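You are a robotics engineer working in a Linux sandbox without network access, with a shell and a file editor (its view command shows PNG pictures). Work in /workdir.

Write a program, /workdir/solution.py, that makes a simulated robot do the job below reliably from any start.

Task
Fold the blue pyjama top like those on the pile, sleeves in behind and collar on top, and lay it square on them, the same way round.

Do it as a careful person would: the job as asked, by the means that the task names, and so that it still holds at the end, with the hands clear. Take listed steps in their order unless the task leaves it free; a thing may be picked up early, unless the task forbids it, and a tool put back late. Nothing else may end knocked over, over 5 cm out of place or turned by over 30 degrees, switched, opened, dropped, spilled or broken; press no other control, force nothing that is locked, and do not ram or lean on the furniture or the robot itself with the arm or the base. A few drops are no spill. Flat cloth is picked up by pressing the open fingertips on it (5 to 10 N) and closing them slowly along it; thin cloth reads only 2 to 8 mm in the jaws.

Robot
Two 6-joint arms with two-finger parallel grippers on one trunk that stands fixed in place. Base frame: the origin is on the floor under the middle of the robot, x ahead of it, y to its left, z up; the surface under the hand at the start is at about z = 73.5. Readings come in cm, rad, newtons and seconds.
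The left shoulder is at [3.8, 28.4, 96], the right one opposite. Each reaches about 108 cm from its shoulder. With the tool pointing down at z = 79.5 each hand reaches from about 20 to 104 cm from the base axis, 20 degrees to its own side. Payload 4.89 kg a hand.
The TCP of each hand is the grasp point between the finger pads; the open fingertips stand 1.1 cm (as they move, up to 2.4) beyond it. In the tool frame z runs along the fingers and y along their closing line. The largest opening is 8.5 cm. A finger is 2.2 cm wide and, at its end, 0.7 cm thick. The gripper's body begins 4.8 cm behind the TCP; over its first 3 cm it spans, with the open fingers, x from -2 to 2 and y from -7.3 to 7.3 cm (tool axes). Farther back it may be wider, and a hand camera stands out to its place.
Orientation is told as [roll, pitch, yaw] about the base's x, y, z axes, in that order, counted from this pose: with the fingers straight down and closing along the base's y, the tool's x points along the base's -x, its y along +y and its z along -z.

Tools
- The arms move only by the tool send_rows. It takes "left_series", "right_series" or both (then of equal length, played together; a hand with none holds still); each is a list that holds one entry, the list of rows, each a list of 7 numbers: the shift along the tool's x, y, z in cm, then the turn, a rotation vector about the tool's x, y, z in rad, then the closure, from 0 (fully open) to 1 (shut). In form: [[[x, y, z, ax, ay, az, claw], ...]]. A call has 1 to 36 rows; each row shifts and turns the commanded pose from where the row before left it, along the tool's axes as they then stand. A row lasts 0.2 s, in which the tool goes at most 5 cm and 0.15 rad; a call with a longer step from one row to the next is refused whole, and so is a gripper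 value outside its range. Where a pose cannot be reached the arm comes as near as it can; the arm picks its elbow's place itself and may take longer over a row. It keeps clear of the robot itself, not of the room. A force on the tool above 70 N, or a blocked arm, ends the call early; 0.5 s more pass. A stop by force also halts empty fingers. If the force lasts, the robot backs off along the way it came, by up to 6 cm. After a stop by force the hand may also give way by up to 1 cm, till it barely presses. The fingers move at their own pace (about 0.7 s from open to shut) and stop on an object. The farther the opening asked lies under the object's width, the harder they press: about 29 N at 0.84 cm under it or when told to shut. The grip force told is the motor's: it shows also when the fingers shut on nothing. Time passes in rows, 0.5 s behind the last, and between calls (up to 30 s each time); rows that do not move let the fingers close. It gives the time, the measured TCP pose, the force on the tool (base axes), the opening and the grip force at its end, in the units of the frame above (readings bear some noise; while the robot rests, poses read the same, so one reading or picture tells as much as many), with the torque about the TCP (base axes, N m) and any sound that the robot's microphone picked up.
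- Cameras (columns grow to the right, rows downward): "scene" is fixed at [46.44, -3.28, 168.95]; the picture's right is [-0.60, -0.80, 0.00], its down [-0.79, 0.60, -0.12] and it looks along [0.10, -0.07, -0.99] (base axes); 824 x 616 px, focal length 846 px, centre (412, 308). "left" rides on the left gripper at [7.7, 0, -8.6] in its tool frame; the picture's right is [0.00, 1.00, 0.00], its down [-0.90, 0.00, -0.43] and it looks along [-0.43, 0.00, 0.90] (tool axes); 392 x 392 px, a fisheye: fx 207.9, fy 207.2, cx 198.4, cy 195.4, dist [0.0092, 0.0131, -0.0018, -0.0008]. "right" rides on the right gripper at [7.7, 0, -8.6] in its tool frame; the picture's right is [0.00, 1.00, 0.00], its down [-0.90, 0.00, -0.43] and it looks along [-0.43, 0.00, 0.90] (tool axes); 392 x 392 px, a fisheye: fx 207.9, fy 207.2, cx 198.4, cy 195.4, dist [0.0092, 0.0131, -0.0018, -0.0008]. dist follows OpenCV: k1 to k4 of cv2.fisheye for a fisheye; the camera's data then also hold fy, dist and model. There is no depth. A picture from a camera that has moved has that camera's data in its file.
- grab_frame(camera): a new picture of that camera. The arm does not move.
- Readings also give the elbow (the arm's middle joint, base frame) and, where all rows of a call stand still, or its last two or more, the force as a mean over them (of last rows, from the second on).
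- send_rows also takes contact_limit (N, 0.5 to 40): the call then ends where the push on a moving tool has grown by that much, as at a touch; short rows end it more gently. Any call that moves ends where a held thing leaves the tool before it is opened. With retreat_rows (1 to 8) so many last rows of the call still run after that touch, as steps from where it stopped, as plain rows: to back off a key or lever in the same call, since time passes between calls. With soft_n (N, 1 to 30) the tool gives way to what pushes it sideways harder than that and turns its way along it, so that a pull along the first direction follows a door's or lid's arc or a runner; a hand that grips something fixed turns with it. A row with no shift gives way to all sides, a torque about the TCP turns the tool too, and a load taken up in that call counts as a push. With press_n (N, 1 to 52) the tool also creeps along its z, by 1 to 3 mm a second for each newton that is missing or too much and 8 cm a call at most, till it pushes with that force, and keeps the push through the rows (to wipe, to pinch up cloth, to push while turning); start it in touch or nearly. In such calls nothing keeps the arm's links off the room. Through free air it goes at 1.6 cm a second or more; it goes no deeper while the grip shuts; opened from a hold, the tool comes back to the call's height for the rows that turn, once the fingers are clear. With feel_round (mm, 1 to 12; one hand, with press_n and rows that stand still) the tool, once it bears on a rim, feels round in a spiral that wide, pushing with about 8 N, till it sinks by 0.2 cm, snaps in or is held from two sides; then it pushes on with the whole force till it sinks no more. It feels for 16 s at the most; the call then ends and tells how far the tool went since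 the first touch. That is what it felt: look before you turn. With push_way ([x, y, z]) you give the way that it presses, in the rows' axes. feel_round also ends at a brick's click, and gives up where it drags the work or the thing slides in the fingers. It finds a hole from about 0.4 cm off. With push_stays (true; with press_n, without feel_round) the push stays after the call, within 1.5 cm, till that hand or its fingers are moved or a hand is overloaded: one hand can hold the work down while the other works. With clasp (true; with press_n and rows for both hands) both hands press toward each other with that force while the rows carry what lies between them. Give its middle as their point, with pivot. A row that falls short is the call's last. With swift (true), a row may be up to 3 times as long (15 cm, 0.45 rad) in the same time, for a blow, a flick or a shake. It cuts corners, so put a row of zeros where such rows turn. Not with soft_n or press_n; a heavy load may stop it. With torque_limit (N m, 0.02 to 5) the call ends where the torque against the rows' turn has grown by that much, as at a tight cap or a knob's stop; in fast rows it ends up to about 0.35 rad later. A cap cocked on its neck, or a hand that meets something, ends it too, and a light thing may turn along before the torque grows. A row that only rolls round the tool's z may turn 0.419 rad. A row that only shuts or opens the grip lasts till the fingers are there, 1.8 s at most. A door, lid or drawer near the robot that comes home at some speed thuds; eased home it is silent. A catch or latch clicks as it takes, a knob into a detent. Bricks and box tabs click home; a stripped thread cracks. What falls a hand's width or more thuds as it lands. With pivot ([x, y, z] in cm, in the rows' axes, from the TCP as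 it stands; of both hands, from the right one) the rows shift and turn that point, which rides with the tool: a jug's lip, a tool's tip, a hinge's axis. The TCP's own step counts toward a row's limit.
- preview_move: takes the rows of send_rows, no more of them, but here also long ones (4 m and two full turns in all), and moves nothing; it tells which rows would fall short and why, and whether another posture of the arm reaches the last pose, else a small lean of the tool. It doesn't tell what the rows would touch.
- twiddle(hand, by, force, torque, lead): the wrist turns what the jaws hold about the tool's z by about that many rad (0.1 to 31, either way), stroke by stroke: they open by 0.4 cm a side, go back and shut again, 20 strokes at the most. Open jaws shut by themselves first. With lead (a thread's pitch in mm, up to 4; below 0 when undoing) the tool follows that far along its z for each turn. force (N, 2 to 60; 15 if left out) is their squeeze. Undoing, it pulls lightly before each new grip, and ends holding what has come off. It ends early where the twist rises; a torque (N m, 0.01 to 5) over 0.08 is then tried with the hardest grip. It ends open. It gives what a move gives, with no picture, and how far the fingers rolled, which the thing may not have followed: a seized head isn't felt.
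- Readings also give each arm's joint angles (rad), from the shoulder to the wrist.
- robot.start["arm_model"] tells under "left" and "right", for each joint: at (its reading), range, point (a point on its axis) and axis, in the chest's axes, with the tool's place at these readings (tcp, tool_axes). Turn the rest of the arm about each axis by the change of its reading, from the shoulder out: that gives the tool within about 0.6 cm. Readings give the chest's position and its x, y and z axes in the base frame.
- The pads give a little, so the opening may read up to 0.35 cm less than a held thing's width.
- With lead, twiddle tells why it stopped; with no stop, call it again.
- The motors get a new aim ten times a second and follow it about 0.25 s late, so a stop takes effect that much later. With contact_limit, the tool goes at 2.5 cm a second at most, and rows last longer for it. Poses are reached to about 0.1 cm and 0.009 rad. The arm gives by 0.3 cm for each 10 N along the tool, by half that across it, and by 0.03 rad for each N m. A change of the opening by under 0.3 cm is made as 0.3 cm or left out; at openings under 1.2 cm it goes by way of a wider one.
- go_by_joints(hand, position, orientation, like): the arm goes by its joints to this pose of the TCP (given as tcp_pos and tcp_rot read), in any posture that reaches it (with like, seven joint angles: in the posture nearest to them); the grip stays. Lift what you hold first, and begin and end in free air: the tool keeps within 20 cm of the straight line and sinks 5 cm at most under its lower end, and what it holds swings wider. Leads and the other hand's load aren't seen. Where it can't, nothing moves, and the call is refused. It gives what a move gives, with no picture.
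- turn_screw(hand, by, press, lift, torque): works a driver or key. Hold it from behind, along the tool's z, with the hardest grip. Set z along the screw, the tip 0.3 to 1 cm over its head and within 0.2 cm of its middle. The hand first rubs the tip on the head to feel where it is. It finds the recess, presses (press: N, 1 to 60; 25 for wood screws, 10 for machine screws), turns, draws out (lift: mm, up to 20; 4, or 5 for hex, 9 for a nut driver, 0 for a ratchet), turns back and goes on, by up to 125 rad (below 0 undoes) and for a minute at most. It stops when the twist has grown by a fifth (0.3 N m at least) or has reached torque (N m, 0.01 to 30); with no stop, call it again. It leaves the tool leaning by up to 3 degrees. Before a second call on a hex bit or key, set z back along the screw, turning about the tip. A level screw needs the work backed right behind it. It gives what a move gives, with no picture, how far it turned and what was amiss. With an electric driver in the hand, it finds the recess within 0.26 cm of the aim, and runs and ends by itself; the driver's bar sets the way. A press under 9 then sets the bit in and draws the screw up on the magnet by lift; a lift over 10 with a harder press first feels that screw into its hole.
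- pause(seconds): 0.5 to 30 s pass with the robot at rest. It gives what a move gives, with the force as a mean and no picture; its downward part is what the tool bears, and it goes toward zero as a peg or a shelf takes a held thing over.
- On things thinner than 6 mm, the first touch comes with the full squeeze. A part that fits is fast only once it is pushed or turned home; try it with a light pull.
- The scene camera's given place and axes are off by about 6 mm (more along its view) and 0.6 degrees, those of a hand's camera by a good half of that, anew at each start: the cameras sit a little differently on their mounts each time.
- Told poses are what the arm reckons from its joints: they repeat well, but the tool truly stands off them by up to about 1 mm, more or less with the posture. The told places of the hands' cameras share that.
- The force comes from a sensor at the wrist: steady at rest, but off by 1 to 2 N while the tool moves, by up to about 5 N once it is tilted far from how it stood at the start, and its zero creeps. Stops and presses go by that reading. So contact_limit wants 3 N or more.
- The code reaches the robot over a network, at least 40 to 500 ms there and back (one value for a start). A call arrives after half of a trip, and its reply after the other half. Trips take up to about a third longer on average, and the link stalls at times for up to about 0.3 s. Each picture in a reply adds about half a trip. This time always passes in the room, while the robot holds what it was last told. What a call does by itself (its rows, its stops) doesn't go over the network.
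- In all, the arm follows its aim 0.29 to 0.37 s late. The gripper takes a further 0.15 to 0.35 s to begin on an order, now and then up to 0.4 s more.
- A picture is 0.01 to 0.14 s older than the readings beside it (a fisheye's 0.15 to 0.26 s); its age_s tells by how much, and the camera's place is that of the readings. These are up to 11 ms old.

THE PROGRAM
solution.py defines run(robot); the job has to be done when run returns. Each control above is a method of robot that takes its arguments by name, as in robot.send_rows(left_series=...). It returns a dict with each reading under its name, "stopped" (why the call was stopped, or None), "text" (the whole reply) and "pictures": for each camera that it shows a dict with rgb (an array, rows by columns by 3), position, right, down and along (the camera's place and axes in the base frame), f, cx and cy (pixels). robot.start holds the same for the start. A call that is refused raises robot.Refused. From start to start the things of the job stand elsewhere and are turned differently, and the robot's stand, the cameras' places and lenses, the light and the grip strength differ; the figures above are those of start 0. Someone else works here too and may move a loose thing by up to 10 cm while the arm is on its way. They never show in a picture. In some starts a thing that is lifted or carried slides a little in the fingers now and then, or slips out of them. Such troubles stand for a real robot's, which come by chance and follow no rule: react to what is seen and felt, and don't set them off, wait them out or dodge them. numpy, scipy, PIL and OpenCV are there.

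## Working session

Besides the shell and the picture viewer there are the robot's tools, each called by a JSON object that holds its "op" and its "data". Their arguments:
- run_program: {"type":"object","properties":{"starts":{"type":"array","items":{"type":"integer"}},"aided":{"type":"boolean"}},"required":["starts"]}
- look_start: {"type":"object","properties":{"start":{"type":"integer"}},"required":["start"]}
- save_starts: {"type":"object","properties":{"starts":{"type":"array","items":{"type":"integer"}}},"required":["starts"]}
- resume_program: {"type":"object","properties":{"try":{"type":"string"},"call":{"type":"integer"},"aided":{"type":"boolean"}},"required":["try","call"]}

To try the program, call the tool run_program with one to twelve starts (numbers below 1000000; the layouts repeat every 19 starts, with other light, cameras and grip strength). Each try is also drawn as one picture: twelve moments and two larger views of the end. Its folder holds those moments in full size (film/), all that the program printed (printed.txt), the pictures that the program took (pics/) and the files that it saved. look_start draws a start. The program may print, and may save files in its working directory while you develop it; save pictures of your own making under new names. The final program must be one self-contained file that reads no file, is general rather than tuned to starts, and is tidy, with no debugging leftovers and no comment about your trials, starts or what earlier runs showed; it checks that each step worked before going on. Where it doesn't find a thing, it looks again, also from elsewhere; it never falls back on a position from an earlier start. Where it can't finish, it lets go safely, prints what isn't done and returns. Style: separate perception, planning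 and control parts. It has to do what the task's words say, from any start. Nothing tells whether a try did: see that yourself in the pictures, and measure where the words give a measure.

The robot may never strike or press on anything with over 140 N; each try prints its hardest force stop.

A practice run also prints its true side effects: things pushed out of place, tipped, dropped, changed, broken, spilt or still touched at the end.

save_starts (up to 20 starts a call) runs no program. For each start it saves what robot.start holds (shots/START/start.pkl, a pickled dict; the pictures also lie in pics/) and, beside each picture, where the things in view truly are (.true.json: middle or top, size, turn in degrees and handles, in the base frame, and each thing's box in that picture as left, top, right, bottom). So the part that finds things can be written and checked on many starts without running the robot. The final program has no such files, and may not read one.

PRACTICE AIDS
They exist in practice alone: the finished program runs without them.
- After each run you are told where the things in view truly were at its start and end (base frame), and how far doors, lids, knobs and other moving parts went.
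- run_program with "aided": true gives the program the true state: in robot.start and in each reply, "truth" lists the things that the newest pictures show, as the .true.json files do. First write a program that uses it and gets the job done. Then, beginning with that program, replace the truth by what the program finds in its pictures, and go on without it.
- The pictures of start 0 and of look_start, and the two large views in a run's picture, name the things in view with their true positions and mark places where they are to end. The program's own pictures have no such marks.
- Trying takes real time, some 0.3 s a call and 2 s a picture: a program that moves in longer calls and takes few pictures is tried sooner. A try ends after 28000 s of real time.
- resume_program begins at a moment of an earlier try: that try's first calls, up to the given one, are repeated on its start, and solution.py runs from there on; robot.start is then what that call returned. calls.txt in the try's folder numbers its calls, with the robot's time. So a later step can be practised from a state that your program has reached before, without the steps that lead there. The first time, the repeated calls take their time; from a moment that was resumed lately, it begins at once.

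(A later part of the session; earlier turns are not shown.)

```bash
cd /workdir/dev; cat b_see.py
```

```text
# --------------------------------------------------------------------------- perception

CELL = 0.2
GRID_ORIGIN = np.array([6.0, -124.0])
GRID_SHAPE = (570, 880)
GRID = np.moveaxis(np.indices(GRID_SHAPE), 0, -1) * CELL + GRID_ORIGIN


def to_cells(xy):
    return (np.asarray(xy, float)[..., :2] - GRID_ORIGIN) / CELL


def to_xy(cells):
    return np.asarray(cells, float) * CELL + GRID_ORIGIN


def area(mask):
    return float(mask.sum()) * CELL ** 2


def grown(mask, by):
    size = 2 * int(round(abs(by) / CELL)) + 1
    operation = cv2.dilate if by > 0 else cv2.erode
    return operation(mask.astype(np.uint8), cv2.getStructuringElement(cv2.MORPH_ELLIPSE, (size, size))) > 0


def opened(mask, radius):
    return grown(grown(mask, -radius), radius)


def filled(polygon):
    mask = np.zeros(GRID_SHAPE, np.uint8)
    cv2.fillPoly(mask, [np.round(to_cells(polygon)[:, ::-1] * 16).astype(np.int32)], 1, shift=4)
    return mask > 0


def blobs(mask, least):
    """The connected parts of at least `least` square cm, the largest first."""
    count, labels, stats, _ = cv2.connectedComponentsWithStats(mask.astype(np.uint8))
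    order = 1 + np.argsort(-stats[1:count, cv2.CC_STAT_AREA])
    return [labels == i for i in order if stats[i, cv2.CC_STAT_AREA] * CELL ** 2 >= least]


def bounding_box(points):
    return cv2.boxPoints(cv2.minAreaRect(points.astype(np.float32))).astype(float)


def extents(points, stations, axis):
    """How far the points reach on the other axis, at each station along this one."""
    slices = [points[np.abs(points[:, axis] - station) < 0.3, 1 - axis] for station in stations]
    return np.array([(s.min(), s.max()) if len(s) else (0.0, 0.0) for s in slices])


class TopView:
    """A picture redrawn as seen from straight above, true to scale at the height z."""

    def __init__(self, camera, z, jaws_open=True):
        self.camera, self.z = camera, z
        uv = camera.project(np.dstack([GRID, np.full(GRID_SHAPE, z)])).astype(np.float32)
        u, v = uv[..., 0], uv[..., 1]
        height, width = camera.rgb.shape[:2]
        off_u, off_v = np.moveaxis((uv - camera.centre) / camera.focal, -1, 0)
        clear_of_fingers = (off_v < 0.13) | (jaws_open & (np.abs(off_u) < 0.28) & (off_v < 0.55))
        self.seen = (u > 1) & (v > 1) & (u < width - 2) & (v < height - 2)
        self.seen &= (np.hypot(off_u, off_v) < 1.03) & clear_of_fingers
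        self.image = cv2.remap(camera.rgb, u, v, cv2.INTER_CUBIC).astype(np.float32)
        r, g, b = np.moveaxis(cv2.GaussianBlur(self.image, (0, 0), 0.8), -1, 0)
        self.light = (r + g + b) / 3
        self.blue = self.seen & (b - r > 0.15 * (b + r) + 4) & (b - g > 0.08 * (b + g))
        self.cloth = ndimage.binary_fill_holes(opened(self.blue, 0.2))

    def shapes(self, within=True):
        return [Shape(mask, self) for mask in blobs(self.cloth & within, 90)]

    def surface(self):
        """The bare table round the cloth in view, and whatever is paler than that."""
        logs = np.log(cv2.GaussianBlur(self.image, (0, 0), 2.5) + 4)
        tint = logs - logs.mean(-1, keepdims=True)
        around = grown(self.cloth, 9) & ~grown(self.cloth, 3) & self.seen
        if not around.any():
            return around, around
        tint -= np.median(tint[around], axis=0)
        slope = np.sqrt(sum((d ** 2).sum(-1) for d in np.gradient(logs, CELL, axis=(0, 1))))
        even = opened(self.seen & (slope < 0.07) & (np.linalg.norm(tint, axis=-1) < 0.11), 1.0)
        bare = max(blobs(even, 100) or [even], key=lambda part: (part & around).sum())
        bright = self.light > 0.6 * np.median(self.light[around])
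        return bare, opened(self.seen & bright & (tint[..., 2] - tint[..., 0] > 0.1) & ~grown(self.cloth, 2), 0.6)


class Shape:
    """The outline of a piece of cloth, and the print that shows on it."""

    def __init__(self, mask, view):
        self.mask, self.area, self.z = mask, area(mask), view.z
        self.points = GRID[mask]
        self.centre = self.points.mean(0)
        contours = cv2.findContours(mask.astype(np.uint8), cv2.RETR_EXTERNAL, cv2.CHAIN_APPROX_NONE)[0]
        self.outline = to_xy(max(contours, key=len)[:, 0, ::-1])
        self.whole = not (grown(mask, 0.6) & ~view.seen).any()
        printed = grown(mask, -0.6) & ~view.blue & (view.light > 1.15 * np.median(view.light[mask]))
        self.marks = [GRID[part] for part in blobs(printed, 0.6)]

    def mark_places(self):
        return np.array([mark.mean(0) for mark in self.marks])

    def print_area(self):
        return sum(len(mark) for mark in self.marks) * CELL ** 2

    def covers(self, xy):
        cells = np.moveaxis(to_cells(xy), -1, 0)
        return ndimage.map_coordinates(self.mask.astype(np.uint8), cells, order=0) > 0

    def farthest(self, way):
        return self.outline[np.argmax(self.outline @ way)]

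    def edge(self, start, way):
        """The last point of the cloth on the line from `start` along `way`."""
        line = start + np.arange(0, 45, CELL / 2)[:, None] * way
        inside = np.flatnonzero(self.covers(line))
        if not len(inside):
            raise Spoilt("the cloth does not lie where its edge should be")
        return line[inside[-1]]

    def sleeve_tip(self, frame, side):
        """The outermost point on that side of the upper half, in the frame's own measures."""
        local = frame.of(self.outline)
        upper = local[local[:, 0] > 0.55 * local[:, 0].max()]
        return upper[np.argmax(upper @ [0.3, side])]

    def corners(self):
        """The outward corners, each with the ways along its two sides."""
        line = ndimage.gaussian_filter1d(self.outline, 1.5, axis=0, mode="wrap")
        if cv2.contourArea(line.astype(np.float32), True) < 0:
            line = line[::-1]
        back, on = line - np.roll(line, 9, axis=0), np.roll(line, -9, axis=0) - line
        turn = wrap(np.arctan2(on[:, 1], on[:, 0]) - np.arctan2(back[:, 1], back[:, 0]))
        peaks = np.flatnonzero((turn > 0.6) & (turn == ndimage.maximum_filter1d(turn, 13, mode="wrap")))
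        return [(line[i], unit(line[(i + 22) % len(line)] - line[i]), unit(line[i - 22] - line[i])) for i in peaks]


class Garment:
    """A top's axes and measures, flat or folded. The origin is the middle of its lower edge."""

    def __init__(self, shape, up, straight):
        """`straight` tells how far up from the lower edge its two sides run parallel."""
        self.shape, self.frame = shape, Frame(shape.centre, up)
        stations = np.arange(2.5, straight, 1.0)
        for _ in range(3):
            self.frame = Frame(self.frame.at(np.percentile(self.frame.of(shape.points)[:, 0], 1.0)), self.frame.up)
            slope, offset = np.polyfit(stations, self.sides(stations).mean(1), 1)
            self.frame = Frame(self.frame.at(0.0, offset), self.frame.up + slope * self.frame.across)
        self.width = float(np.median(np.ptp(self.sides(stations), axis=1)))
        columns = extents(self.frame.of(shape.points), np.linspace(-0.33, 0.33, 9) * self.width, 1)
        self.frame = Frame(self.frame.at(np.median(columns[:, 0])), self.frame.up)
        self.length = float(self.frame.of(shape.points)[:, 0].max())

    def sides(self, stations):
        """Where its right and its left edge lie at each station."""
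        return extents(self.frame.of(self.shape.points), stations, 0)

    def flatness(self):
        """How much of the flat pattern it shares, from 0 to 1."""
        pattern = filled(self.frame.at(PATTERN[:, 0] + self.length - TOP_LENGTH, PATTERN[:, 1]))
        return area(pattern & self.shape.mask) / area(pattern | self.shape.mask)

    def face_up(self):
        return len(self.shape.marks) >= (4 if self.length > 0.85 * TOP_LENGTH else 6)

    def sleeves_out(self):
        return all(side * self.shape.sleeve_tip(self.frame, side)[1] > PATTERN[:, 1].max() - 2.0 for side in (1, -1))


class Table:
    """The edges of the table and the ground plans of the things on it."""

    def __init__(self, cameras):
        bare = np.any([TopView(camera, TABLE_Z).surface()[0] for camera in cameras], axis=0)
        if area(bare) < 2500:
            raise Missed("the table was not found")
        self.near, self.far = self._limits(bare, 0, 90)
        self.right, self.left = self._limits(bare, 1, 65)
        views = [view for view in (TopView(camera, TABLE_Z + 2.5) for camera in cameras) if view.cloth.any()]
        remoteness = [np.where(view.seen, np.linalg.norm(GRID - view.camera.pos[:2], axis=-1), 1e3) for view in views]
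        pale = np.choose(np.argmin(remoteness, axis=0), [view.surface()[1] for view in views])
        self.things = [hull(GRID[part]) for part in blobs(pale & self.top(-2.0) & ~bare, 60)]

    @staticmethod
    def _limits(bare, axis, percent):
        lines = [np.flatnonzero(line) for line in (bare.T if axis == 0 else bare)]
        ends = np.array([(line[0], line[-1]) for line in lines if len(line) > 100]) * CELL + GRID_ORIGIN[axis]
        return float(np.percentile(ends[:, 0], 35)) - 1.0, float(np.percentile(ends[:, 1], percent)) + 1.0

    def top(self, margin):
        low, high = np.array([self.near, self.right]) - margin, np.array([self.far, self.left]) + margin
        return ((GRID > low) & (GRID < high)).all(-1)


class Pile:
    """The pile of folded tops: its size, and its axes with the origin in the middle and `up` toward the collars."""

    ROUNDING = 0.75     # the rounded, shaded rim that does not show from above

    def __init__(self, shape, top):
        self.top, self.shape = top, shape
        outline = Garment(shape, collar_way(shape), 16.0)
        self.length, self.width = outline.length + 2 * self.ROUNDING, outline.width + 2 * self.ROUNDING
        self.centre = outline.frame.at(outline.length / 2 + 0.3)
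        self.frame = Frame(self.centre, outline.frame.up)
        self.plan = Frame(self.frame.at(-self.length / 2), self.frame.up).rectangle(self.length, self.width)
        self.block = Block(self.plan, top - 1.5)

    def hidden(self, view):
        """The part of a top view that the pile takes up."""
        top = view.camera.on_plane(view.camera.project(np.column_stack([self.plan, np.full(4, self.top)])), view.z)
        return grown(filled(hull(np.vstack([self.plan, top[:, :2]]))), 1.2)


class Packet(Garment):
    """The folded top, with the places of its print by which it can be found again on the pile."""

    def __init__(self, shape, up):
        super().__init__(shape, up, 16.0)
        self.marks = self.frame.of(shape.mark_places()) if shape.marks else np.zeros((0, 2))

    def faults(self, pile):
        """What keeps it from being a neat match of those on the pile."""
        if len(self.marks) < 5 or self.shape.print_area() < 0.8 * pile.shape.print_area():
            return ["its front is not all on top"]
        along, across = self.frame.of(self.shape.outline).T
        checks = {"it is not as long as the others": abs(self.length - pile.length - 0.3) > 2.0,
                  "it is not as wide as the others": abs(self.width - pile.width) > 2.1,
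                  "something sticks out": max(np.abs(across).max() - self.width / 2, -along.min()) > 1.5,
                  "its collar is not in the middle": abs(self.marks[1:, 1].mean()) > 2.0}
        return [fault for fault, found in checks.items() if found]

    def found_in(self, shape, near):
        """Its frame now, from the whole print in that shape whose moon lies nearest to `near`, or None."""
        places = shape.mark_places()
        moons = [place for place, mark in zip(places, shape.marks) if len(mark) > 0.6 * len(self.shape.marks[0])]
        stars = self.marks[1:] - self.marks[0]
        for moon in sorted(moons, key=lambda place: distance(place, near)):
            gaps = [np.linalg.norm(Frame(moon, direction(angle)).at(*stars.T)[:, None] - places, axis=-1)
                    for angle in np.arange(72) * np.pi / 36]
            best = min(gaps, key=lambda gap: np.minimum(gap.min(1), 2.5).sum())
            matched = best.min(1) < 1.8
            if matched.sum() >= 4:
                own = np.vstack([self.marks[0], self.marks[1:][matched]])
                seen = np.vstack([moon, places[best.argmin(1)][matched]])
                turn = np.angle(np.vdot((own - own.mean(0)) @ (1, 1j), (seen - seen.mean(0)) @ (1, 1j)))
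                return Frame(Frame(seen.mean(0), direction(turn)).at(*-own.mean(0)), direction(turn))
        return None

    def miss(self, frame, goal):
        """How far its farthest corner lies from where it should."""
        return float(np.linalg.norm(frame.rectangle(self.length, self.width)
                                    - goal.rectangle(self.length, self.width), axis=1).max())


def collar_way(shape):
    """The side of a folded top on which the stars leave the moon open."""
    moon = np.array(cv2.minEnclosingCircle(shape.marks[0].astype(np.float32))[0])
    box = bounding_box(shape.outline)
    sides = [unit(side) for side in box - np.roll(box, 1, axis=0)]
    return max(sides, key=lambda side: side @ (moon - shape.mark_places()[1:].mean(0)))


def squareness(shape):
    return shape.area / cv2.contourArea(bounding_box(shape.outline).astype(np.float32))


def looks_folded(shape):
    return shape.whole and len(shape.marks) >= 4 and squareness(shape) > 0.8 and 250 < shape.area < 650


def triangulate(cameras, shapes, z):
    """From views of one print out of several sides: the camera's seat error and the print's height."""
    first = shapes[0].mark_places()
    pixels = []
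    for camera, shape in zip(cameras, shapes):
        places = shape.mark_places()
        places = places[np.linalg.norm(first[:, None] - places, axis=-1).argmin(1)]
        pixels.append(camera.project(np.column_stack([places, np.full(len(places), z)])))

    def misfit(guess):
        places = np.array([Camera(c.data, guess[:6]).on_plane(p, guess[6])[:, :2] for c, p in zip(cameras, pixels)])
        return np.r_[(places - np.median(places, axis=0)).ravel() / 0.05, guess[:3] / 0.25, guess[3:6] / 0.005]

    best = optimize.least_squares(misfit, np.r_[np.zeros(6), z], x_scale=[1, 1, 1, 0.02, 0.02, 0.02, 1], loss="soft_l1").x
    return best[:6], float(best[6])


def loose_corners(shape):
    """Places beside the corners of crumpled cloth where both fingertips bear on it.

    Each is given as (corner, spot, closing way, worth). Cuffs and hem corners lie far out and carry no print.
    """
    bulk = opened(shape.mask, 4.5)
    out = ndimage.distance_transform_edt(~bulk) * CELL if bulk.any() else np.full(GRID_SHAPE, 5.0)
    found = []
    for corner, on, back in shape.corners():
        options = []
        for way, inward in ((on, perp(on)), (back, -perp(back))):
            spot = corner + 3.1 * way + 1.3 * inward
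            fingers = spot + np.outer([-1.6, 1.6], way)
            free = np.minimum(out[tuple(np.round(to_cells(fingers)).astype(int).T)], 5.0)
            printed = any(np.linalg.norm(mark - spot, axis=1).min() < 4.0 for mark in shape.marks)
            options.append((corner, spot, way, float(np.where(shape.covers(fingers), free, -3.0).mean()) - 8.0 * printed))
        found.append(max(options, key=lambda option: option[3]))
    return found


def outermost_pairs(shape, last_held):
    """Pairs of loose corners, those that lie far apart and far out first, but not the pair last held."""
    def worth(pair):
        again = all(any(distance(corner[0], place) < 8.0 for corner in pair) for place in last_held)
        return distance(pair[0][0], pair[1][0]) + pair[0][3] + pair[1][3] - 40.0 * (again and len(last_held) == 2)

    pairs = itertools.combinations(loose_corners(shape), 2)
    return sorted((pair for pair in pairs if distance(pair[0][1], pair[1][1]) > 12.0), key=worth, reverse=True)


def find_hem(shape, expected=None):
    """The frame at the straight, square end of the body and its two corners (left first), or None."""
    best, found = 0.86, None
    for angle in np.arange(36) * np.pi / 18:
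        up = direction(angle)
        left, right = (shape.farthest(side * perp(up) - up) for side in (1, -1))
        width = distance(left, right)
        if not BODY_WIDTH - 5 < width < BODY_WIDTH + 3:
            continue
        frame = Frame((left + right) / 2, -perp(left - right))
        along, across = frame.of(shape.points).T
        inside = ((along > 0) & (along < 12) & (np.abs(across) < width / 2)).sum() * CELL ** 2
        outside = (along < 12).sum() * CELL ** 2 - inside
        score = inside / (12 * width + outside)
        if expected is not None and frame.up @ expected > 0.85:
            score += 0.08
        if score > best:
            best, found = score, (frame, left, right)
    return found


def followed(frame, before, now, side):
    """The frame, moved as the top's edge on that side has moved from one outline to the next."""
    stations, (old, new) = np.arange(6.0, 22.0), (frame.of(shape.points) for shape in (before, now))
    shifts = (extents(new, stations, 0) - extents(old, stations, 0))[:, (side + 1) // 2]
    slope, offset = np.polyfit(stations, shifts, 1)
    return Frame(frame.at(new[:, 0].max() - old[:, 0].max(), offset), frame.up + slope * frame.across)


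def has_moved(shape, view, spot):
    """Whether a fresh view shows other cloth round `spot` than the shape had there."""
    ring = spot + 4.5 * np.array([direction(a) for a in np.arange(12) * np.pi / 6])
    window = filled(ring) & view.seen
    return area(window & opened(view.cloth ^ shape.mask, 0.6)) > 0.3 * area(window)
```

```bash
cd /workdir/dev; cat c_plan.py; cat d_ctl.py
```

```text
# --------------------------------------------------------------------------- planning

class Grip:
    """A pinch: the fingers stand `opening` apart round `spot` and close along `closing`.

    The hand follows by `sweep` while they close, so that the finger ahead can stay where it is.
    """

    def __init__(self, spot, closing, opening=3.2, sweep=0.0, lean=UPRIGHT, height=0.0):
        self.spot, self.closing = np.array(spot[:2], float), unit(closing)
        self.opening, self.sweep, self.lean, self.height = opening, sweep, np.array(lean, float), height
        self.held = self.spot + self.closing * sweep

    def twisted(self, angle):
        closing = direction(heading(self.closing) + angle)
        return Grip(self.held - closing * self.sweep, closing, self.opening, self.sweep, self.lean, self.height)


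class Stroke:
    """A grip and the way points after it: (xy, z, turn since the pinch, the lean that suits the cloth best)."""

    def __init__(self, grip, way):
        self.grip = grip
        self.way = [(grip.held, TOUCH_Z + 0.2 + grip.height, 0.0, grip.lean)] + list(way)


def shortage(room):
    """A cost that is nil with 3 cm of room or more, and steep with none."""
    return 0.04 * excess(3.0 - room) ** 2 + 30.0 * excess(0.5 - room)


class Room:
    """Checks poses against the arms' reach, each other and the furniture, and picks hands and leans."""

    LEANS = np.array([[0.0, 0.0]] + [r * direction(a) for r, n in ((0.25, 8), (0.5, 12), (0.75, 12))
                                     for a in np.arange(n) * 2 * np.pi / n])
    TILTS = np.array([0.0, 0.15, -0.15, 0.3, -0.3, 0.45, -0.45, 0.6, -0.6])

    def __init__(self, start):
        self.arms = {hand: ArmModel(start, hand) for hand in HANDS}
        self.table, self.things, self.surroundings, self.pile = None, [], [], None

    def furnish(self, table):
        """Takes note of the things on the table, and keeps off what may stand behind it and beside its far half."""
        self.table = table
        self.things = [Block(polygon, TABLE_Z + 4.8) for polygon in table.things]
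        behind = Frame((table.far + 1, 0), (1, 0)).rectangle(50, 400)
        beside = Frame((table.near + 35, table.left + 52), (1, 0)).rectangle(100, 100)
        self.surroundings = [Block(behind, 300.0), Block(beside, TABLE_Z + 40)]

    def _free(self, hand, poses):
        room, tails, heads = links = self.arms[hand].links(poses)
        points = tails[:, :, None] + (heads - tails)[:, :, None] * np.linspace(0, 1, 5)[:, None]
        over_table = np.delete(points[..., 2].min(2) - TABLE_Z - ArmModel.RADII, ArmModel.FINGERS, axis=1)
        room = np.minimum(room, over_table.min(1) - 1.0)
        for block in self.things + self.surroundings + ([self.pile.block] if self.pile else []):
            room = np.minimum(room, (block.gap(points).min(2) - ArmModel.RADII).min(1))
        return room, links

    def margin(self, paths):
        """The least room, in cm, along both hands' lists of poses; below 0 the move cannot be made."""
        rows = densify(paths, step=4.0, turn=0.25)
        (a, one), (b, two) = (self._free(hand, rows[hand]) for hand in HANDS)
        return float(min(a.min(), b.min(), link_gap(one, two).min() - 2.5))

    def eased(self, hand, wish):
        """The pose itself, or the one with the nearest lean that leaves the arm room."""
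        poses = np.array([wish] + [changed(wish, lean=lean) for lean in self.LEANS])
        return poses[np.argmin(((poses - wish) ** 2).sum(1) + shortage(self._free(hand, poses)[0]))]

    def viewpoint(self, hand, spot, height, yaw=0.0):
        """A pose within reach from which the hand's camera looks down on `spot`."""
        base = self.arms[hand].base[:2]
        out = spot + 0.12 * height * direction(yaw) - base
        place = base + unit(out) * np.clip(np.linalg.norm(out), 34.0, 74.0)
        return self.eased(hand, pose(place, TABLE_Z + height, yaw, gap=JAW))

    def _options(self, hand, grip, point, yaw, pinching):
        """The poses that may serve at one way point, with their costs and the arm's links."""
        xy, z, turn, wish = point
        leans = np.vstack([wish, self.LEANS])
        if pinching:
            leans = np.outer(self.TILTS, perp(grip.closing)) + np.clip(wish @ grip.closing, -0.1, 0.1) * grip.closing
        poses = np.array([pose(xy, z, yaw + turn, lean, pinching * (grip.opening + 2 * grip.sweep)) for lean in leans])
        if z < TABLE_Z + 11:
            slant = np.linalg.norm(leans, axis=1)
            poses[:, :2] += TIP * np.sinc(slant / np.pi)[:, None] * leans
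            poses[:, 2] -= TIP * (1 - np.cos(slant)) - 0.9 * np.sin(slant)
        room, links = self._free(hand, poses)
        cost = ((leans - wish) ** 2).sum(1) + shortage(room)
        best = np.argsort(cost)[:16]
        return poses[best], cost[best], [part[best] for part in links]

    def _cheapest(self, options):
        """The best leans along the way, given both hands' options at each way point, by dynamic programming."""
        total, trails, before = None, None, None
        for (lp, lc, ll), (rp, rc, rl) in zip(options["left"], options["right"]):
            i, j = np.indices((len(lp), len(rp))).reshape(2, -1)
            cost = lc[i] + rc[j] + shortage(link_gap([a[i] for a in ll], [a[j] for a in rl]) - 2.5)
            leans = np.hstack([lp[i, 4:6], rp[j, 4:6]])
            if total is None:
                total, trails = cost, [[pair] for pair in zip(lp[i], rp[j])]
            else:
                steps = total + 0.5 * ((leans[:, None] - before) ** 2).sum(-1)
                total = cost + steps.min(1)
                trails = [trails[k] + [pair] for k, pair in zip(steps.argmin(1), zip(lp[i], rp[j]))]
            before = leans
        trail = trails[int(total.argmin())]
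        return float(total.min()), {hand: [pair[k] for pair in trail] for k, hand in enumerate(HANDS)}

    def _choices(self, hand, stroke, twists):
        """The few cheapest ways for one hand to do a stroke, each as (grip, options at the way points)."""
        found = []
        for twist in twists:
            grip = stroke.grip.twisted(twist)
            for yaw in heading(grip.closing) + np.pi * (np.arange(-2, 2) + 0.5):
                way = [self._options(hand, grip, point, yaw, i == 0) for i, point in enumerate(stroke.way)]
                found.append((sum(options[1][0] for options in way) + abs(twist), grip, way))
        found.sort(key=lambda choice: choice[0])
        return [choice[1:] for choice in found[:1 + min(len(twists), 3)] if choice[0] < 30]

    def _best(self, strokes, twists):
        idle = {h: [(PARKED[h][None], np.zeros(1), self.arms[h].links(PARKED[h]))] * len(strokes[0].way) for h in HANDS}
        best, plan = np.inf, None
        for order in itertools.permutations(HANDS, len(strokes)):
            for choice in itertools.product(*(self._choices(hand, stroke, twists) for hand, stroke in zip(order, strokes))):
                cost, paths = self._cheapest({**idle, **{hand: way for hand, (_, way) in zip(order, choice)}})
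                cost += 0.01 * sum(abs(path[0][3]) for path in paths.values())
                cost += sum(distance(grip.closing, stroke.grip.closing) for (grip, _), stroke in zip(choice, strokes))
                if cost < best and self.margin(paths) > 0:
                    best, plan = cost, {hand: (grip, paths[hand]) for hand, (grip, _) in zip(order, choice)}
        print("PLAN twists %d cost %.2f" % (len(twists), best))  #DEV
        return best, plan

    def assign(self, strokes):
        """Returns {hand: (grip, poses)} for one or two strokes at once, or None; cramped grips are turned."""
        found = self._best(strokes, [0.0])
        if found[0] > 6.0:
            found = min(found, self._best(strokes, [0.0, 0.45, -0.45, 0.9, -0.9]), key=lambda f: f[0])
        return found[1]

    def strain(self, points):
        """For each hand, a rough cost of working at these points, too near to its shoulder or too far."""
        spans = np.array([np.linalg.norm(points - self.arms[hand].base[:2], axis=-1) for hand in HANDS])
        return 0.04 * excess(33.0 - spans) ** 2 + 0.025 * excess(spans - 81.0) ** 2

    def crowding(self, points, wish):
        """A cost for cloth at these points coming nearer than `wish` to the things on the table."""
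        return sum(excess(wish - block.beside(points).min()) ** 2 for block in self.things)


def choose_site(room):
    """The frame in which the top is to lie while it is folded: clear of all else and within both hands' reach."""
    table, pile = room.table, room.pile
    outline = np.vstack([rim(PATTERN), [(43.2, -9), (43.2, 0), (43.2, 9)]])
    pairs = np.array([[(3, 14), (32, 22)], [(3, -14), (32, -22)], [(40, 7.5), (40, -7.5)], [(-1, 7.5), (-1, -7.5)],
                      [(2, 13), (2, -13)], [(33, 20), (33, -20)]], float)

    def cost(site):
        cloth = site.at(*outline.T)
        strain = room.strain(site.at(pairs[..., 0], pairs[..., 1]))
        overhang = table.near - cloth[:, 0].min()
        return (np.minimum(strain[0, :, 0] + strain[1, :, 1], strain[0, :, 1] + strain[1, :, 0]).sum()
                + 3.0 * room.crowding(cloth, 1.5) + 0.03 * room.crowding(cloth, 5.0)
                + 0.5 * excess(5.0 - pile.block.beside(cloth).min()) ** 2
                + 0.004 * excess(46.0 - abs(site.at(10.0)[1] - pile.centre[1])) ** 2
                + 0.03 * excess(table.near + 6.0 - site.origin[0]) ** 2 + 0.5 * excess(overhang + 1.0) ** 2
                + excess(cloth[:, 1].max() + 1.0 - table.left) ** 2 + 4.0 * (heading(site.up) + 0.05) ** 2)

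    return min((Frame((table.near + back, y), direction(angle)) for angle in (-0.3, -0.2, -0.1, 0.0, 0.1)
                for back in np.arange(-3.0, 15.0) for y in np.arange(-34.0, 11.0, 2.0)), key=cost)


def laying(grips, frame, first, last, width, drop, squared=False):
    """Strokes that hang the cloth up between two grips at one station and lay it down toward another.

    The first grip ends on the frame's left. With `squared` the fingers are turned to close along the way; else
    they turn with the line between them.
    """
    start, end, across = frame.at(first), frame.at(last), frame.across
    way, middle, between = unit(end - start), (grips[0].held + grips[1].held) / 2, grips[0].held - grips[1].held
    swing = wrap(heading(across) - heading(between))
    strokes = []
    for grip, side in zip(grips, (1, -1)):
        out = side * across * width / 2
        half = side * direction(heading(between) + swing / 2) * (np.linalg.norm(between) + width) / 4
        turn = wrap(2 * (heading(way) - heading(grip.closing))) / 2 if squared else swing
        lean = way * (0.0 if squared else 0.3)
        strokes.append(Stroke(grip, [
            (grip.held, TOUCH_Z + 8, 0.0, grip.lean),
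            ((middle + start) / 2 + half, TOUCH_Z + 0.7 * drop, turn / 2, UPRIGHT),
            (start - 2 * way + out, TOUCH_Z + drop + 3, turn, UPRIGHT),
            (start + 3 * way + out, TOUCH_Z + drop - 3, turn, UPRIGHT),
            ((start + end) / 2 + out, TOUCH_Z + 0.42 * drop, turn, 0.6 * lean),
            (end - 5 * way + out, TOUCH_Z + 2.8, turn, lean),
            (end + out, TOUCH_Z + 0.8, turn, lean)]))
    return strokes


def loose_grips(shape, pair, frame):
    """Grips at a pair of loose corners, the one farther left first, with the wrists leaning off the heap."""
    grips = [Grip(spot, closing, opening=3.6, lean=0.25 * perp(closing) * np.sign(perp(closing) @ (spot - shape.centre)))
             for _, spot, closing, _ in pair]
    return sorted(grips, key=lambda grip: -grip.spot @ frame.across)


def hem_grips(hem):
    """Grips just inside the left and the right corner of the hem."""
    frame, left, right = hem
    return [Grip(corner + 0.9 * frame.up - side * 1.7 * frame.across, frame.up) for corner, side in ((left, 1), (right, -1))]


def edge_grip(edge, inward, inset, height=0.0):
    """A grip whose outer finger comes in from beyond the edge, so that the edge lies between the pads."""
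    return Grip(edge + inset * inward, inward, sweep=1.6, lean=-0.09 * inward, height=height)


def arc(start, end, heights, lean, arch, count, drift=UPRIGHT):
    """Way points of a fold: over an arch, as high as that share of its half span, while the wrist leans ahead."""
    rise = max(arch * distance(start, end) / 2, 2.5)
    return [((start + end) / 2 + (start - end) / 2 * np.cos(np.pi * u) + drift * min(1.0, 2 * u),
             TOUCH_Z + np.interp(u, (0, 1), heights) + rise * np.sin(np.pi * u), 0.0, unit(end - start) * lean * u)
            for u in np.arange(1, count + 1) / count]


def side_fold(shape, frame, side, width, stations):
    """Strokes that turn one side in, at these stations, so that it ends half of `width` from the middle line."""
    strokes = []
    for station in stations:
        grip = edge_grip(shape.edge(frame.at(station), side * frame.across), -side * frame.across, 0.9)
        along, across = frame.of(grip.held)
        line = width / 2 - np.interp(along, (3, 32), SIDE_BULGE)
        strokes.append(Stroke(grip, arc(grip.held, frame.at(along, side * 2 * line - across), (0.3, 0.9), 0.6, 0.8, 4)))
    return strokes


def collar_fold(strip, length, lift):
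    """Strokes that bring the shoulders over the hem and leave a packet of that length.

    A straight lift before the fold draws the strip away from the table's edge.
    """
    frame, strokes = strip.frame, []
    for side in (1, -1):
        edge = strip.shape.edge(frame.at(strip.length / 2, side * (strip.width / 2 - 1.8)), frame.up)
        grip = edge_grip(edge, -frame.up, 1.0, height=0.2)
        along, across = frame.of(grip.held)
        slide = np.interp(lift, (0, 4, 9, 12), (0, 0, 3.0, 4.6))
        end = frame.at(2 * (strip.length - length) - along - 4.8 + slide, across)
        way = arc(grip.held, end, (0.5, 1.8), 0.7, 0.6, 6, drift=0.4 * side * frame.across)
        if lift:
            way[0] = (grip.held, TOUCH_Z + lift, 0.0, UPRIGHT)
        strokes.append(Stroke(grip, way))
    return strokes


class Tow:
    """Ways to draw a folded top by one corner so that it swings round and ends in the frame `goal`.

    It follows the hand like a trailer whose axle lies a little behind its middle.
    """

    def __init__(self, packet, goal, room):
        self.packet, self.goal, self.room = packet, goal, room
        self.corner = np.array([1.6, 2.0 - packet.width / 2])
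        self.lever = self.corner - (packet.length / 2 - 0.3, 0.0)
        self.bar = np.linalg.norm(self.lever) + 70.0 / np.linalg.norm(self.lever)

    def _track(self, lead_in, lead_out, straight):
        """The hand's places and the packet's headings while the axle runs along a Bezier curve and a line."""
        (start, first), (end, last) = ((frame.at(*self.corner), unit(frame.at(*self.lever) - frame.origin))
                                       for frame in (self.packet.frame, self.goal))
        knots = np.array([start, start + lead_in * first, end - (straight + lead_out) * last, end - straight * last])
        knots -= self.bar * np.array([first, first, last, last])
        u = np.linspace(0, 1, 41)[:, None]
        axle = np.hstack([(1 - u) ** 3, 3 * u * (1 - u) ** 2, 3 * u ** 2 * (1 - u), u ** 3]) @ knots
        run = np.hstack([(1 - u) ** 2, 2 * u * (1 - u), u ** 2]) @ np.diff(knots, axis=0)
        headings = np.unwrap(np.arctan2(run[:, 1], run[:, 0]))
        places = np.vstack([axle + self.bar * direction(headings).T, end])
        run_up = np.r_[0, np.cumsum(np.linalg.norm(np.diff(places, axis=0), axis=1))]
        even = np.linspace(0, run_up[-1], int(run_up[-1]) + 2)
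        return (np.column_stack([np.interp(even, run_up, column) for column in places.T]),
                np.interp(even, run_up, np.r_[headings, headings[-1]]))

    def _cost(self, places, headings):
        """Sharp turns buckle the packet, and an edge that meets the pile broadside pushes it along."""
        room, packet = self.room, self.packet
        steps = np.linspace(0.3, 1.0, 8)[:, None]
        edges = np.vstack([steps * (packet.length - 3.0, 0.0), steps * (0.0, packet.width - 3.5),
                           [(packet.length - 3.0, packet.width - 3.5)]])
        up = direction(headings - heading(self.lever)).T[:, None]
        cloth = places[:, None] + edges[:, :1] * up + edges[:, 1:] * up[..., ::-1] * (-1, 1)
        arrival = (room.pile.block.beside(cloth) < 0.5).argmax(0)[:16].reshape(2, 8)
        broadside = excess(2.0 - (arrival[:, 2:] - arrival[:, :-2]))
        skew = np.arcsin(np.clip(np.abs(np.diff(headings)) * self.bar, 0, 1))
        return (0.1 * (broadside ** 2).sum() + 2.0 * (excess(skew - 0.75) ** 2).sum() + 0.05 * (skew ** 2).sum()
                + 0.3 * room.strain(places).sum(1).min() + room.crowding(np.vstack([places, *cloth]), 5.0)
                + excess(cloth[..., 0].max() + 4.0 - room.table.far) ** 2 + 0.01 * len(places))

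    def strokes(self):
        """The best few ways, the best first."""
        leads = (6, 11, 17, 24, 32, 42)
        tracks = [self._track(*shape) for shape in itertools.product(leads, leads, (3, 8, 14, 21))]
        frame, pile = self.packet.frame, self.room.pile
        grip = Grip(frame.at(*self.corner), frame.up + frame.across, opening=4.5, height=0.3)
        for places, headings in sorted(tracks, key=lambda track: self._cost(*track))[:6]:
            print("TOW cost %.2f n %d" % (self._cost(places, headings), len(places)))  #DEV
            heights = np.interp(pile.block.beside(places), (6, 14), (pile.top + TIP + TOW_OVER, TOUCH_Z + 1.5))
            heights[-6:] = np.linspace(heights[-6], pile.top + TIP + 1.2, 6)
            picks = np.r_[np.linspace(0, len(places) - 6, len(places) // 7).astype(int)[1:], len(places) - 1]
            yield Stroke(grip, [(places[i], heights[i], headings[i] - headings[0], 0.6 * direction(headings[i]))
                                for i in picks])


SIDE_BULGE = (0.9, 0.5)     # how far a side's fold ends beyond the line it is mirrored in, at the hem and at the sleeve
TOW_OVER = 2.5


# --------------------------------------------------------------------------- control

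class Arms:
    """Moves both hands along poses, and pinches, carries and lets go of cloth."""

    def __init__(self, robot, room):
        self.robot, self.room = robot, room
        self.reading = robot.start
        self.mount = {hand: None for hand in HANDS}
        self.aim = {hand: pose((0, 0), 0, gap=min(self.opening(hand), JAW)) for hand in HANDS}
        self.aim = {hand: self.measured(hand) for hand in HANDS}

    def measured(self, hand):
        axes = Rotation.from_euler("xyz", self.reading[hand + "_tcp_rot"]).as_matrix()
        lean = unit(axes[:2, 2]) * np.arccos(np.clip(axes[2, 2], -1, 1))
        upright = Rotation.from_rotvec([lean[1], -lean[0], 0]).as_matrix() @ axes
        yaw = self.aim[hand][3] + wrap(heading(upright[:2, 0]) - self.aim[hand][3])
        place = self.reading[hand + "_tcp_pos"]
        return pose(place, place[2], yaw, lean, self.aim[hand][6])

    def opening(self, hand):
        return float(self.reading[hand + "_finger_gap"])

    def force(self, hand):
        return np.array(self.reading.get(hand + "_mean force", self.reading[hand + "_force"]), float)

    def holds(self, hands):
        return all(0.1 < self.opening(hand) < 2.5 for hand in hands)

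    def picture(self, hand):
        self.last_frame = self.robot.grab_frame(camera=hand)  #DEV
        return Camera(self.last_frame["pictures"][hand], self.mount[hand])  #DEV
        return Camera(self.robot.grab_frame(camera=hand)["pictures"][hand], self.mount[hand])

    def _send(self, rows, **options):
        """Plays rows of poses in one call and tells whether the hands got to the last ones."""
        series = {}
        for hand, poses in rows.items():
            chain = np.vstack([self.aim[hand], poses])
            axes = tool_axes(chain)
            shifts = np.einsum("nij,ni->nj", axes[:-1], np.diff(chain[:, :3], axis=0))
            turns = Rotation.from_matrix(axes[:-1].transpose(0, 2, 1) @ axes[1:]).as_rotvec()
            closure = np.clip(1 - chain[1:, 6:] / JAW, 0, 1)
            series[hand + "_series"] = [np.hstack([shifts, turns, closure]).tolist()]
        self.reading = self.robot.send_rows(**series, **options)
        arrived = not self.reading["stopped"]
        for hand, poses in rows.items():
            self.aim[hand] = poses[-1].copy()
            actual = self.measured(hand)
            there = distance(actual[:3], poses[-1][:3]) < 0.8 and distance(actual[3:6], poses[-1][3:6]) < 0.1
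            arrived &= there
            if not there or self.reading["stopped"] or options or self.force(hand)[2] < 3:
                self.aim[hand] = actual
        LOG(self, rows, arrived, options)  #DEV
        return arrived

    def follow(self, paths, step=4.8, settle=0):
        """Moves the given hands through their lists of poses; tells whether they got to the end."""
        rows = densify({hand: [self.aim[hand]] + list(path) for hand, path in paths.items()}, step)
        rows = {hand: np.vstack([r] + [r[-1]] * settle) for hand, r in rows.items()}
        count = len(next(iter(rows.values())))
        return all(self._send({hand: r[i:i + 36] for hand, r in rows.items()}) for i in range(0, count, 36))

    def _route(self, goals):
        """Paths to the goals over everything on the table; where need be, one hand waits or goes aside."""
        lifted, above = ({h: self.room.eased(h, changed(p[h], z=max(p[h][2], TABLE_Z + 15))) for h in HANDS}
                         for p in (self.aim, goals))
        stages = {"n": lifted, "g": above, "p": PARKED}
        best = None
        for route in ("", "gn", "ng", "pn pg", "np gp", "pp", "pn pp pg", "np pp gp", "pn pp gp", "np pp pg"):
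            paths = {h: [lifted[h]] + [stages[stop[k]][h] for stop in route.split()] + [above[h]]
                     for k, h in enumerate(HANDS)}
            margin = self.room.margin(paths)
            if best is None or margin > best[0] + 0.3:
                best = margin, paths
            if margin > 0.5:
                break
        return {hand: best[1][hand] + [goals[hand]] for hand in HANDS}

    def travel(self, goals, settle=0):
        """Takes empty hands to their goals; a hand with none is parked."""
        goals = {**PARKED, **goals}
        if not (self.follow(self._route(goals), settle=settle) or self.follow(self._route(goals), settle=settle)):
            raise Missed("an arm did not get to its place")

    def hover(self, plan):
        """Brings the open fingers over their grips."""
        self.travel({hand: self._raised(hand, self._opened(*part), 7.0) for hand, part in plan.items()}, settle=1)

    @staticmethod
    def _opened(grip, poses):
        return changed(poses[0], xy=poses[0][:2] - grip.closing * grip.sweep, gap=grip.opening)

    def _raised(self, hand, start, by):
        return self.room.eased(hand, changed(start, z=start[2] + by))

    def pinch(self, plan):
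        """Presses the open fingertips on the cloth and closes them along it; an empty hand tries farther in."""
        starts = {hand: self._opened(*part) for hand, part in plan.items()}
        empty = list(plan)
        for _ in range(3):
            self.follow({hand: [changed(starts[hand], z=starts[hand][2] + 2), starts[hand]] for hand in empty})
            for _ in range(3):
                self._send({hand: np.array([self.aim[hand]] * 3) for hand in empty}, press_n=7.0)
                if min(self.force(hand)[2] for hand in empty) > 4.0:
                    break
            rows = {}
            for hand in empty:
                grip, start = plan[hand][0], self.aim[hand]
                shut = changed(start, xy=start[:2] + grip.closing * grip.sweep, gap=0.0)
                rows[hand] = np.array([(start + shut) / 2 if grip.sweep else start, shut])
            self._send(rows, press_n=7.0)
            empty = [hand for hand in empty if not self.holds([hand])]
            if not empty:
                return
            self.follow({hand: [changed(self.aim[hand], z=self.aim[hand][2] + 2)] for hand in empty})
            for hand in empty:
                starts[hand][:2] += 0.7 * plan[hand][0].closing
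            self.follow({hand: [changed(starts[hand], z=starts[hand][2] + 2)] for hand in empty}, settle=2)
        self.let_go()
        raise Missed("the fingers did not take up the cloth")

    def carry(self, paths, step=4.0):
        """Takes the cloth along the paths. After a stop the hands go on while one of them still holds it."""
        for _ in range(3):
            if self.follow({hand: [changed(p, gap=0.0) for p in path] for hand, path in paths.items()}, step):
                return
            if not any(self.holds([hand]) for hand in paths):
                return
            hand, path = next(iter(paths.items()))
            passed = int(np.argmin([distance(p[:3], self.aim[hand][:3]) for p in path]))
            paths = {hand: path[min(passed + 1, len(path) - 1):] for hand, path in paths.items()}

    def stretch(self):
        """Moves the hands apart till the cloth between them is taut; returns each hand's shift."""
        apart = unit((self.aim["left"] - self.aim["right"])[:2])
        ways, gained = {"left": apart / 2, "right": -apart / 2}, 0.0
        while self.holds(HANDS) and gained < 14.0:
            pull = (self.force("right") - self.force("left"))[:2] @ apart / 2
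            if pull > 2.2:
                break
            step = 2.6 if pull < 1.0 else 1.3
            self.carry({hand: [changed(self.aim[hand], xy=self.aim[hand][:2] + step * ways[hand])] for hand in HANDS})
            gained += step
        return {hand: gained * way for hand, way in ways.items()}

    def release(self, paths, opening=1.8):
        """Opens the fingers a little and draws them off the cloth, on along the way that they came."""
        moves = {}
        for hand, path in paths.items():
            now = self.aim[hand]
            onward = unit(path[-1][:2] - path[-2][:2])
            opened = changed(now, xy=now[:2] + onward * opening / 3, gap=opening)
            back = opened.copy()
            back[:3] -= 3.5 * tool_axes(now)[:, 2]
            back[:2] += 1.5 * onward
            moves[hand] = self.room.eased(hand, opened), self.room.eased(hand, back)
        self.follow({hand: [move[0]] for hand, move in moves.items()}, settle=1)
        self.follow({hand: [move[1]] for hand, move in moves.items()}, step=2.0)

    def let_go(self):
        """Lowers whatever a hand still holds, opens the fingers and lifts them clear."""
        for hand in HANDS:
            if self.holds([hand]) and self.aim[hand][6] == 0 and self.aim[hand][2] > TOUCH_Z + 8:
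                self.follow({hand: [self.room.eased(hand, changed(self.aim[hand], z=TOUCH_Z + 8))]})
        self.follow({hand: [changed(p, gap=max(p[6], 3.0))] for hand, p in self.aim.items()}, settle=2)
        self.follow({hand: [self._raised(hand, p, excess(TOUCH_Z + 8 - p[2]))] for hand, p in self.aim.items()})
```

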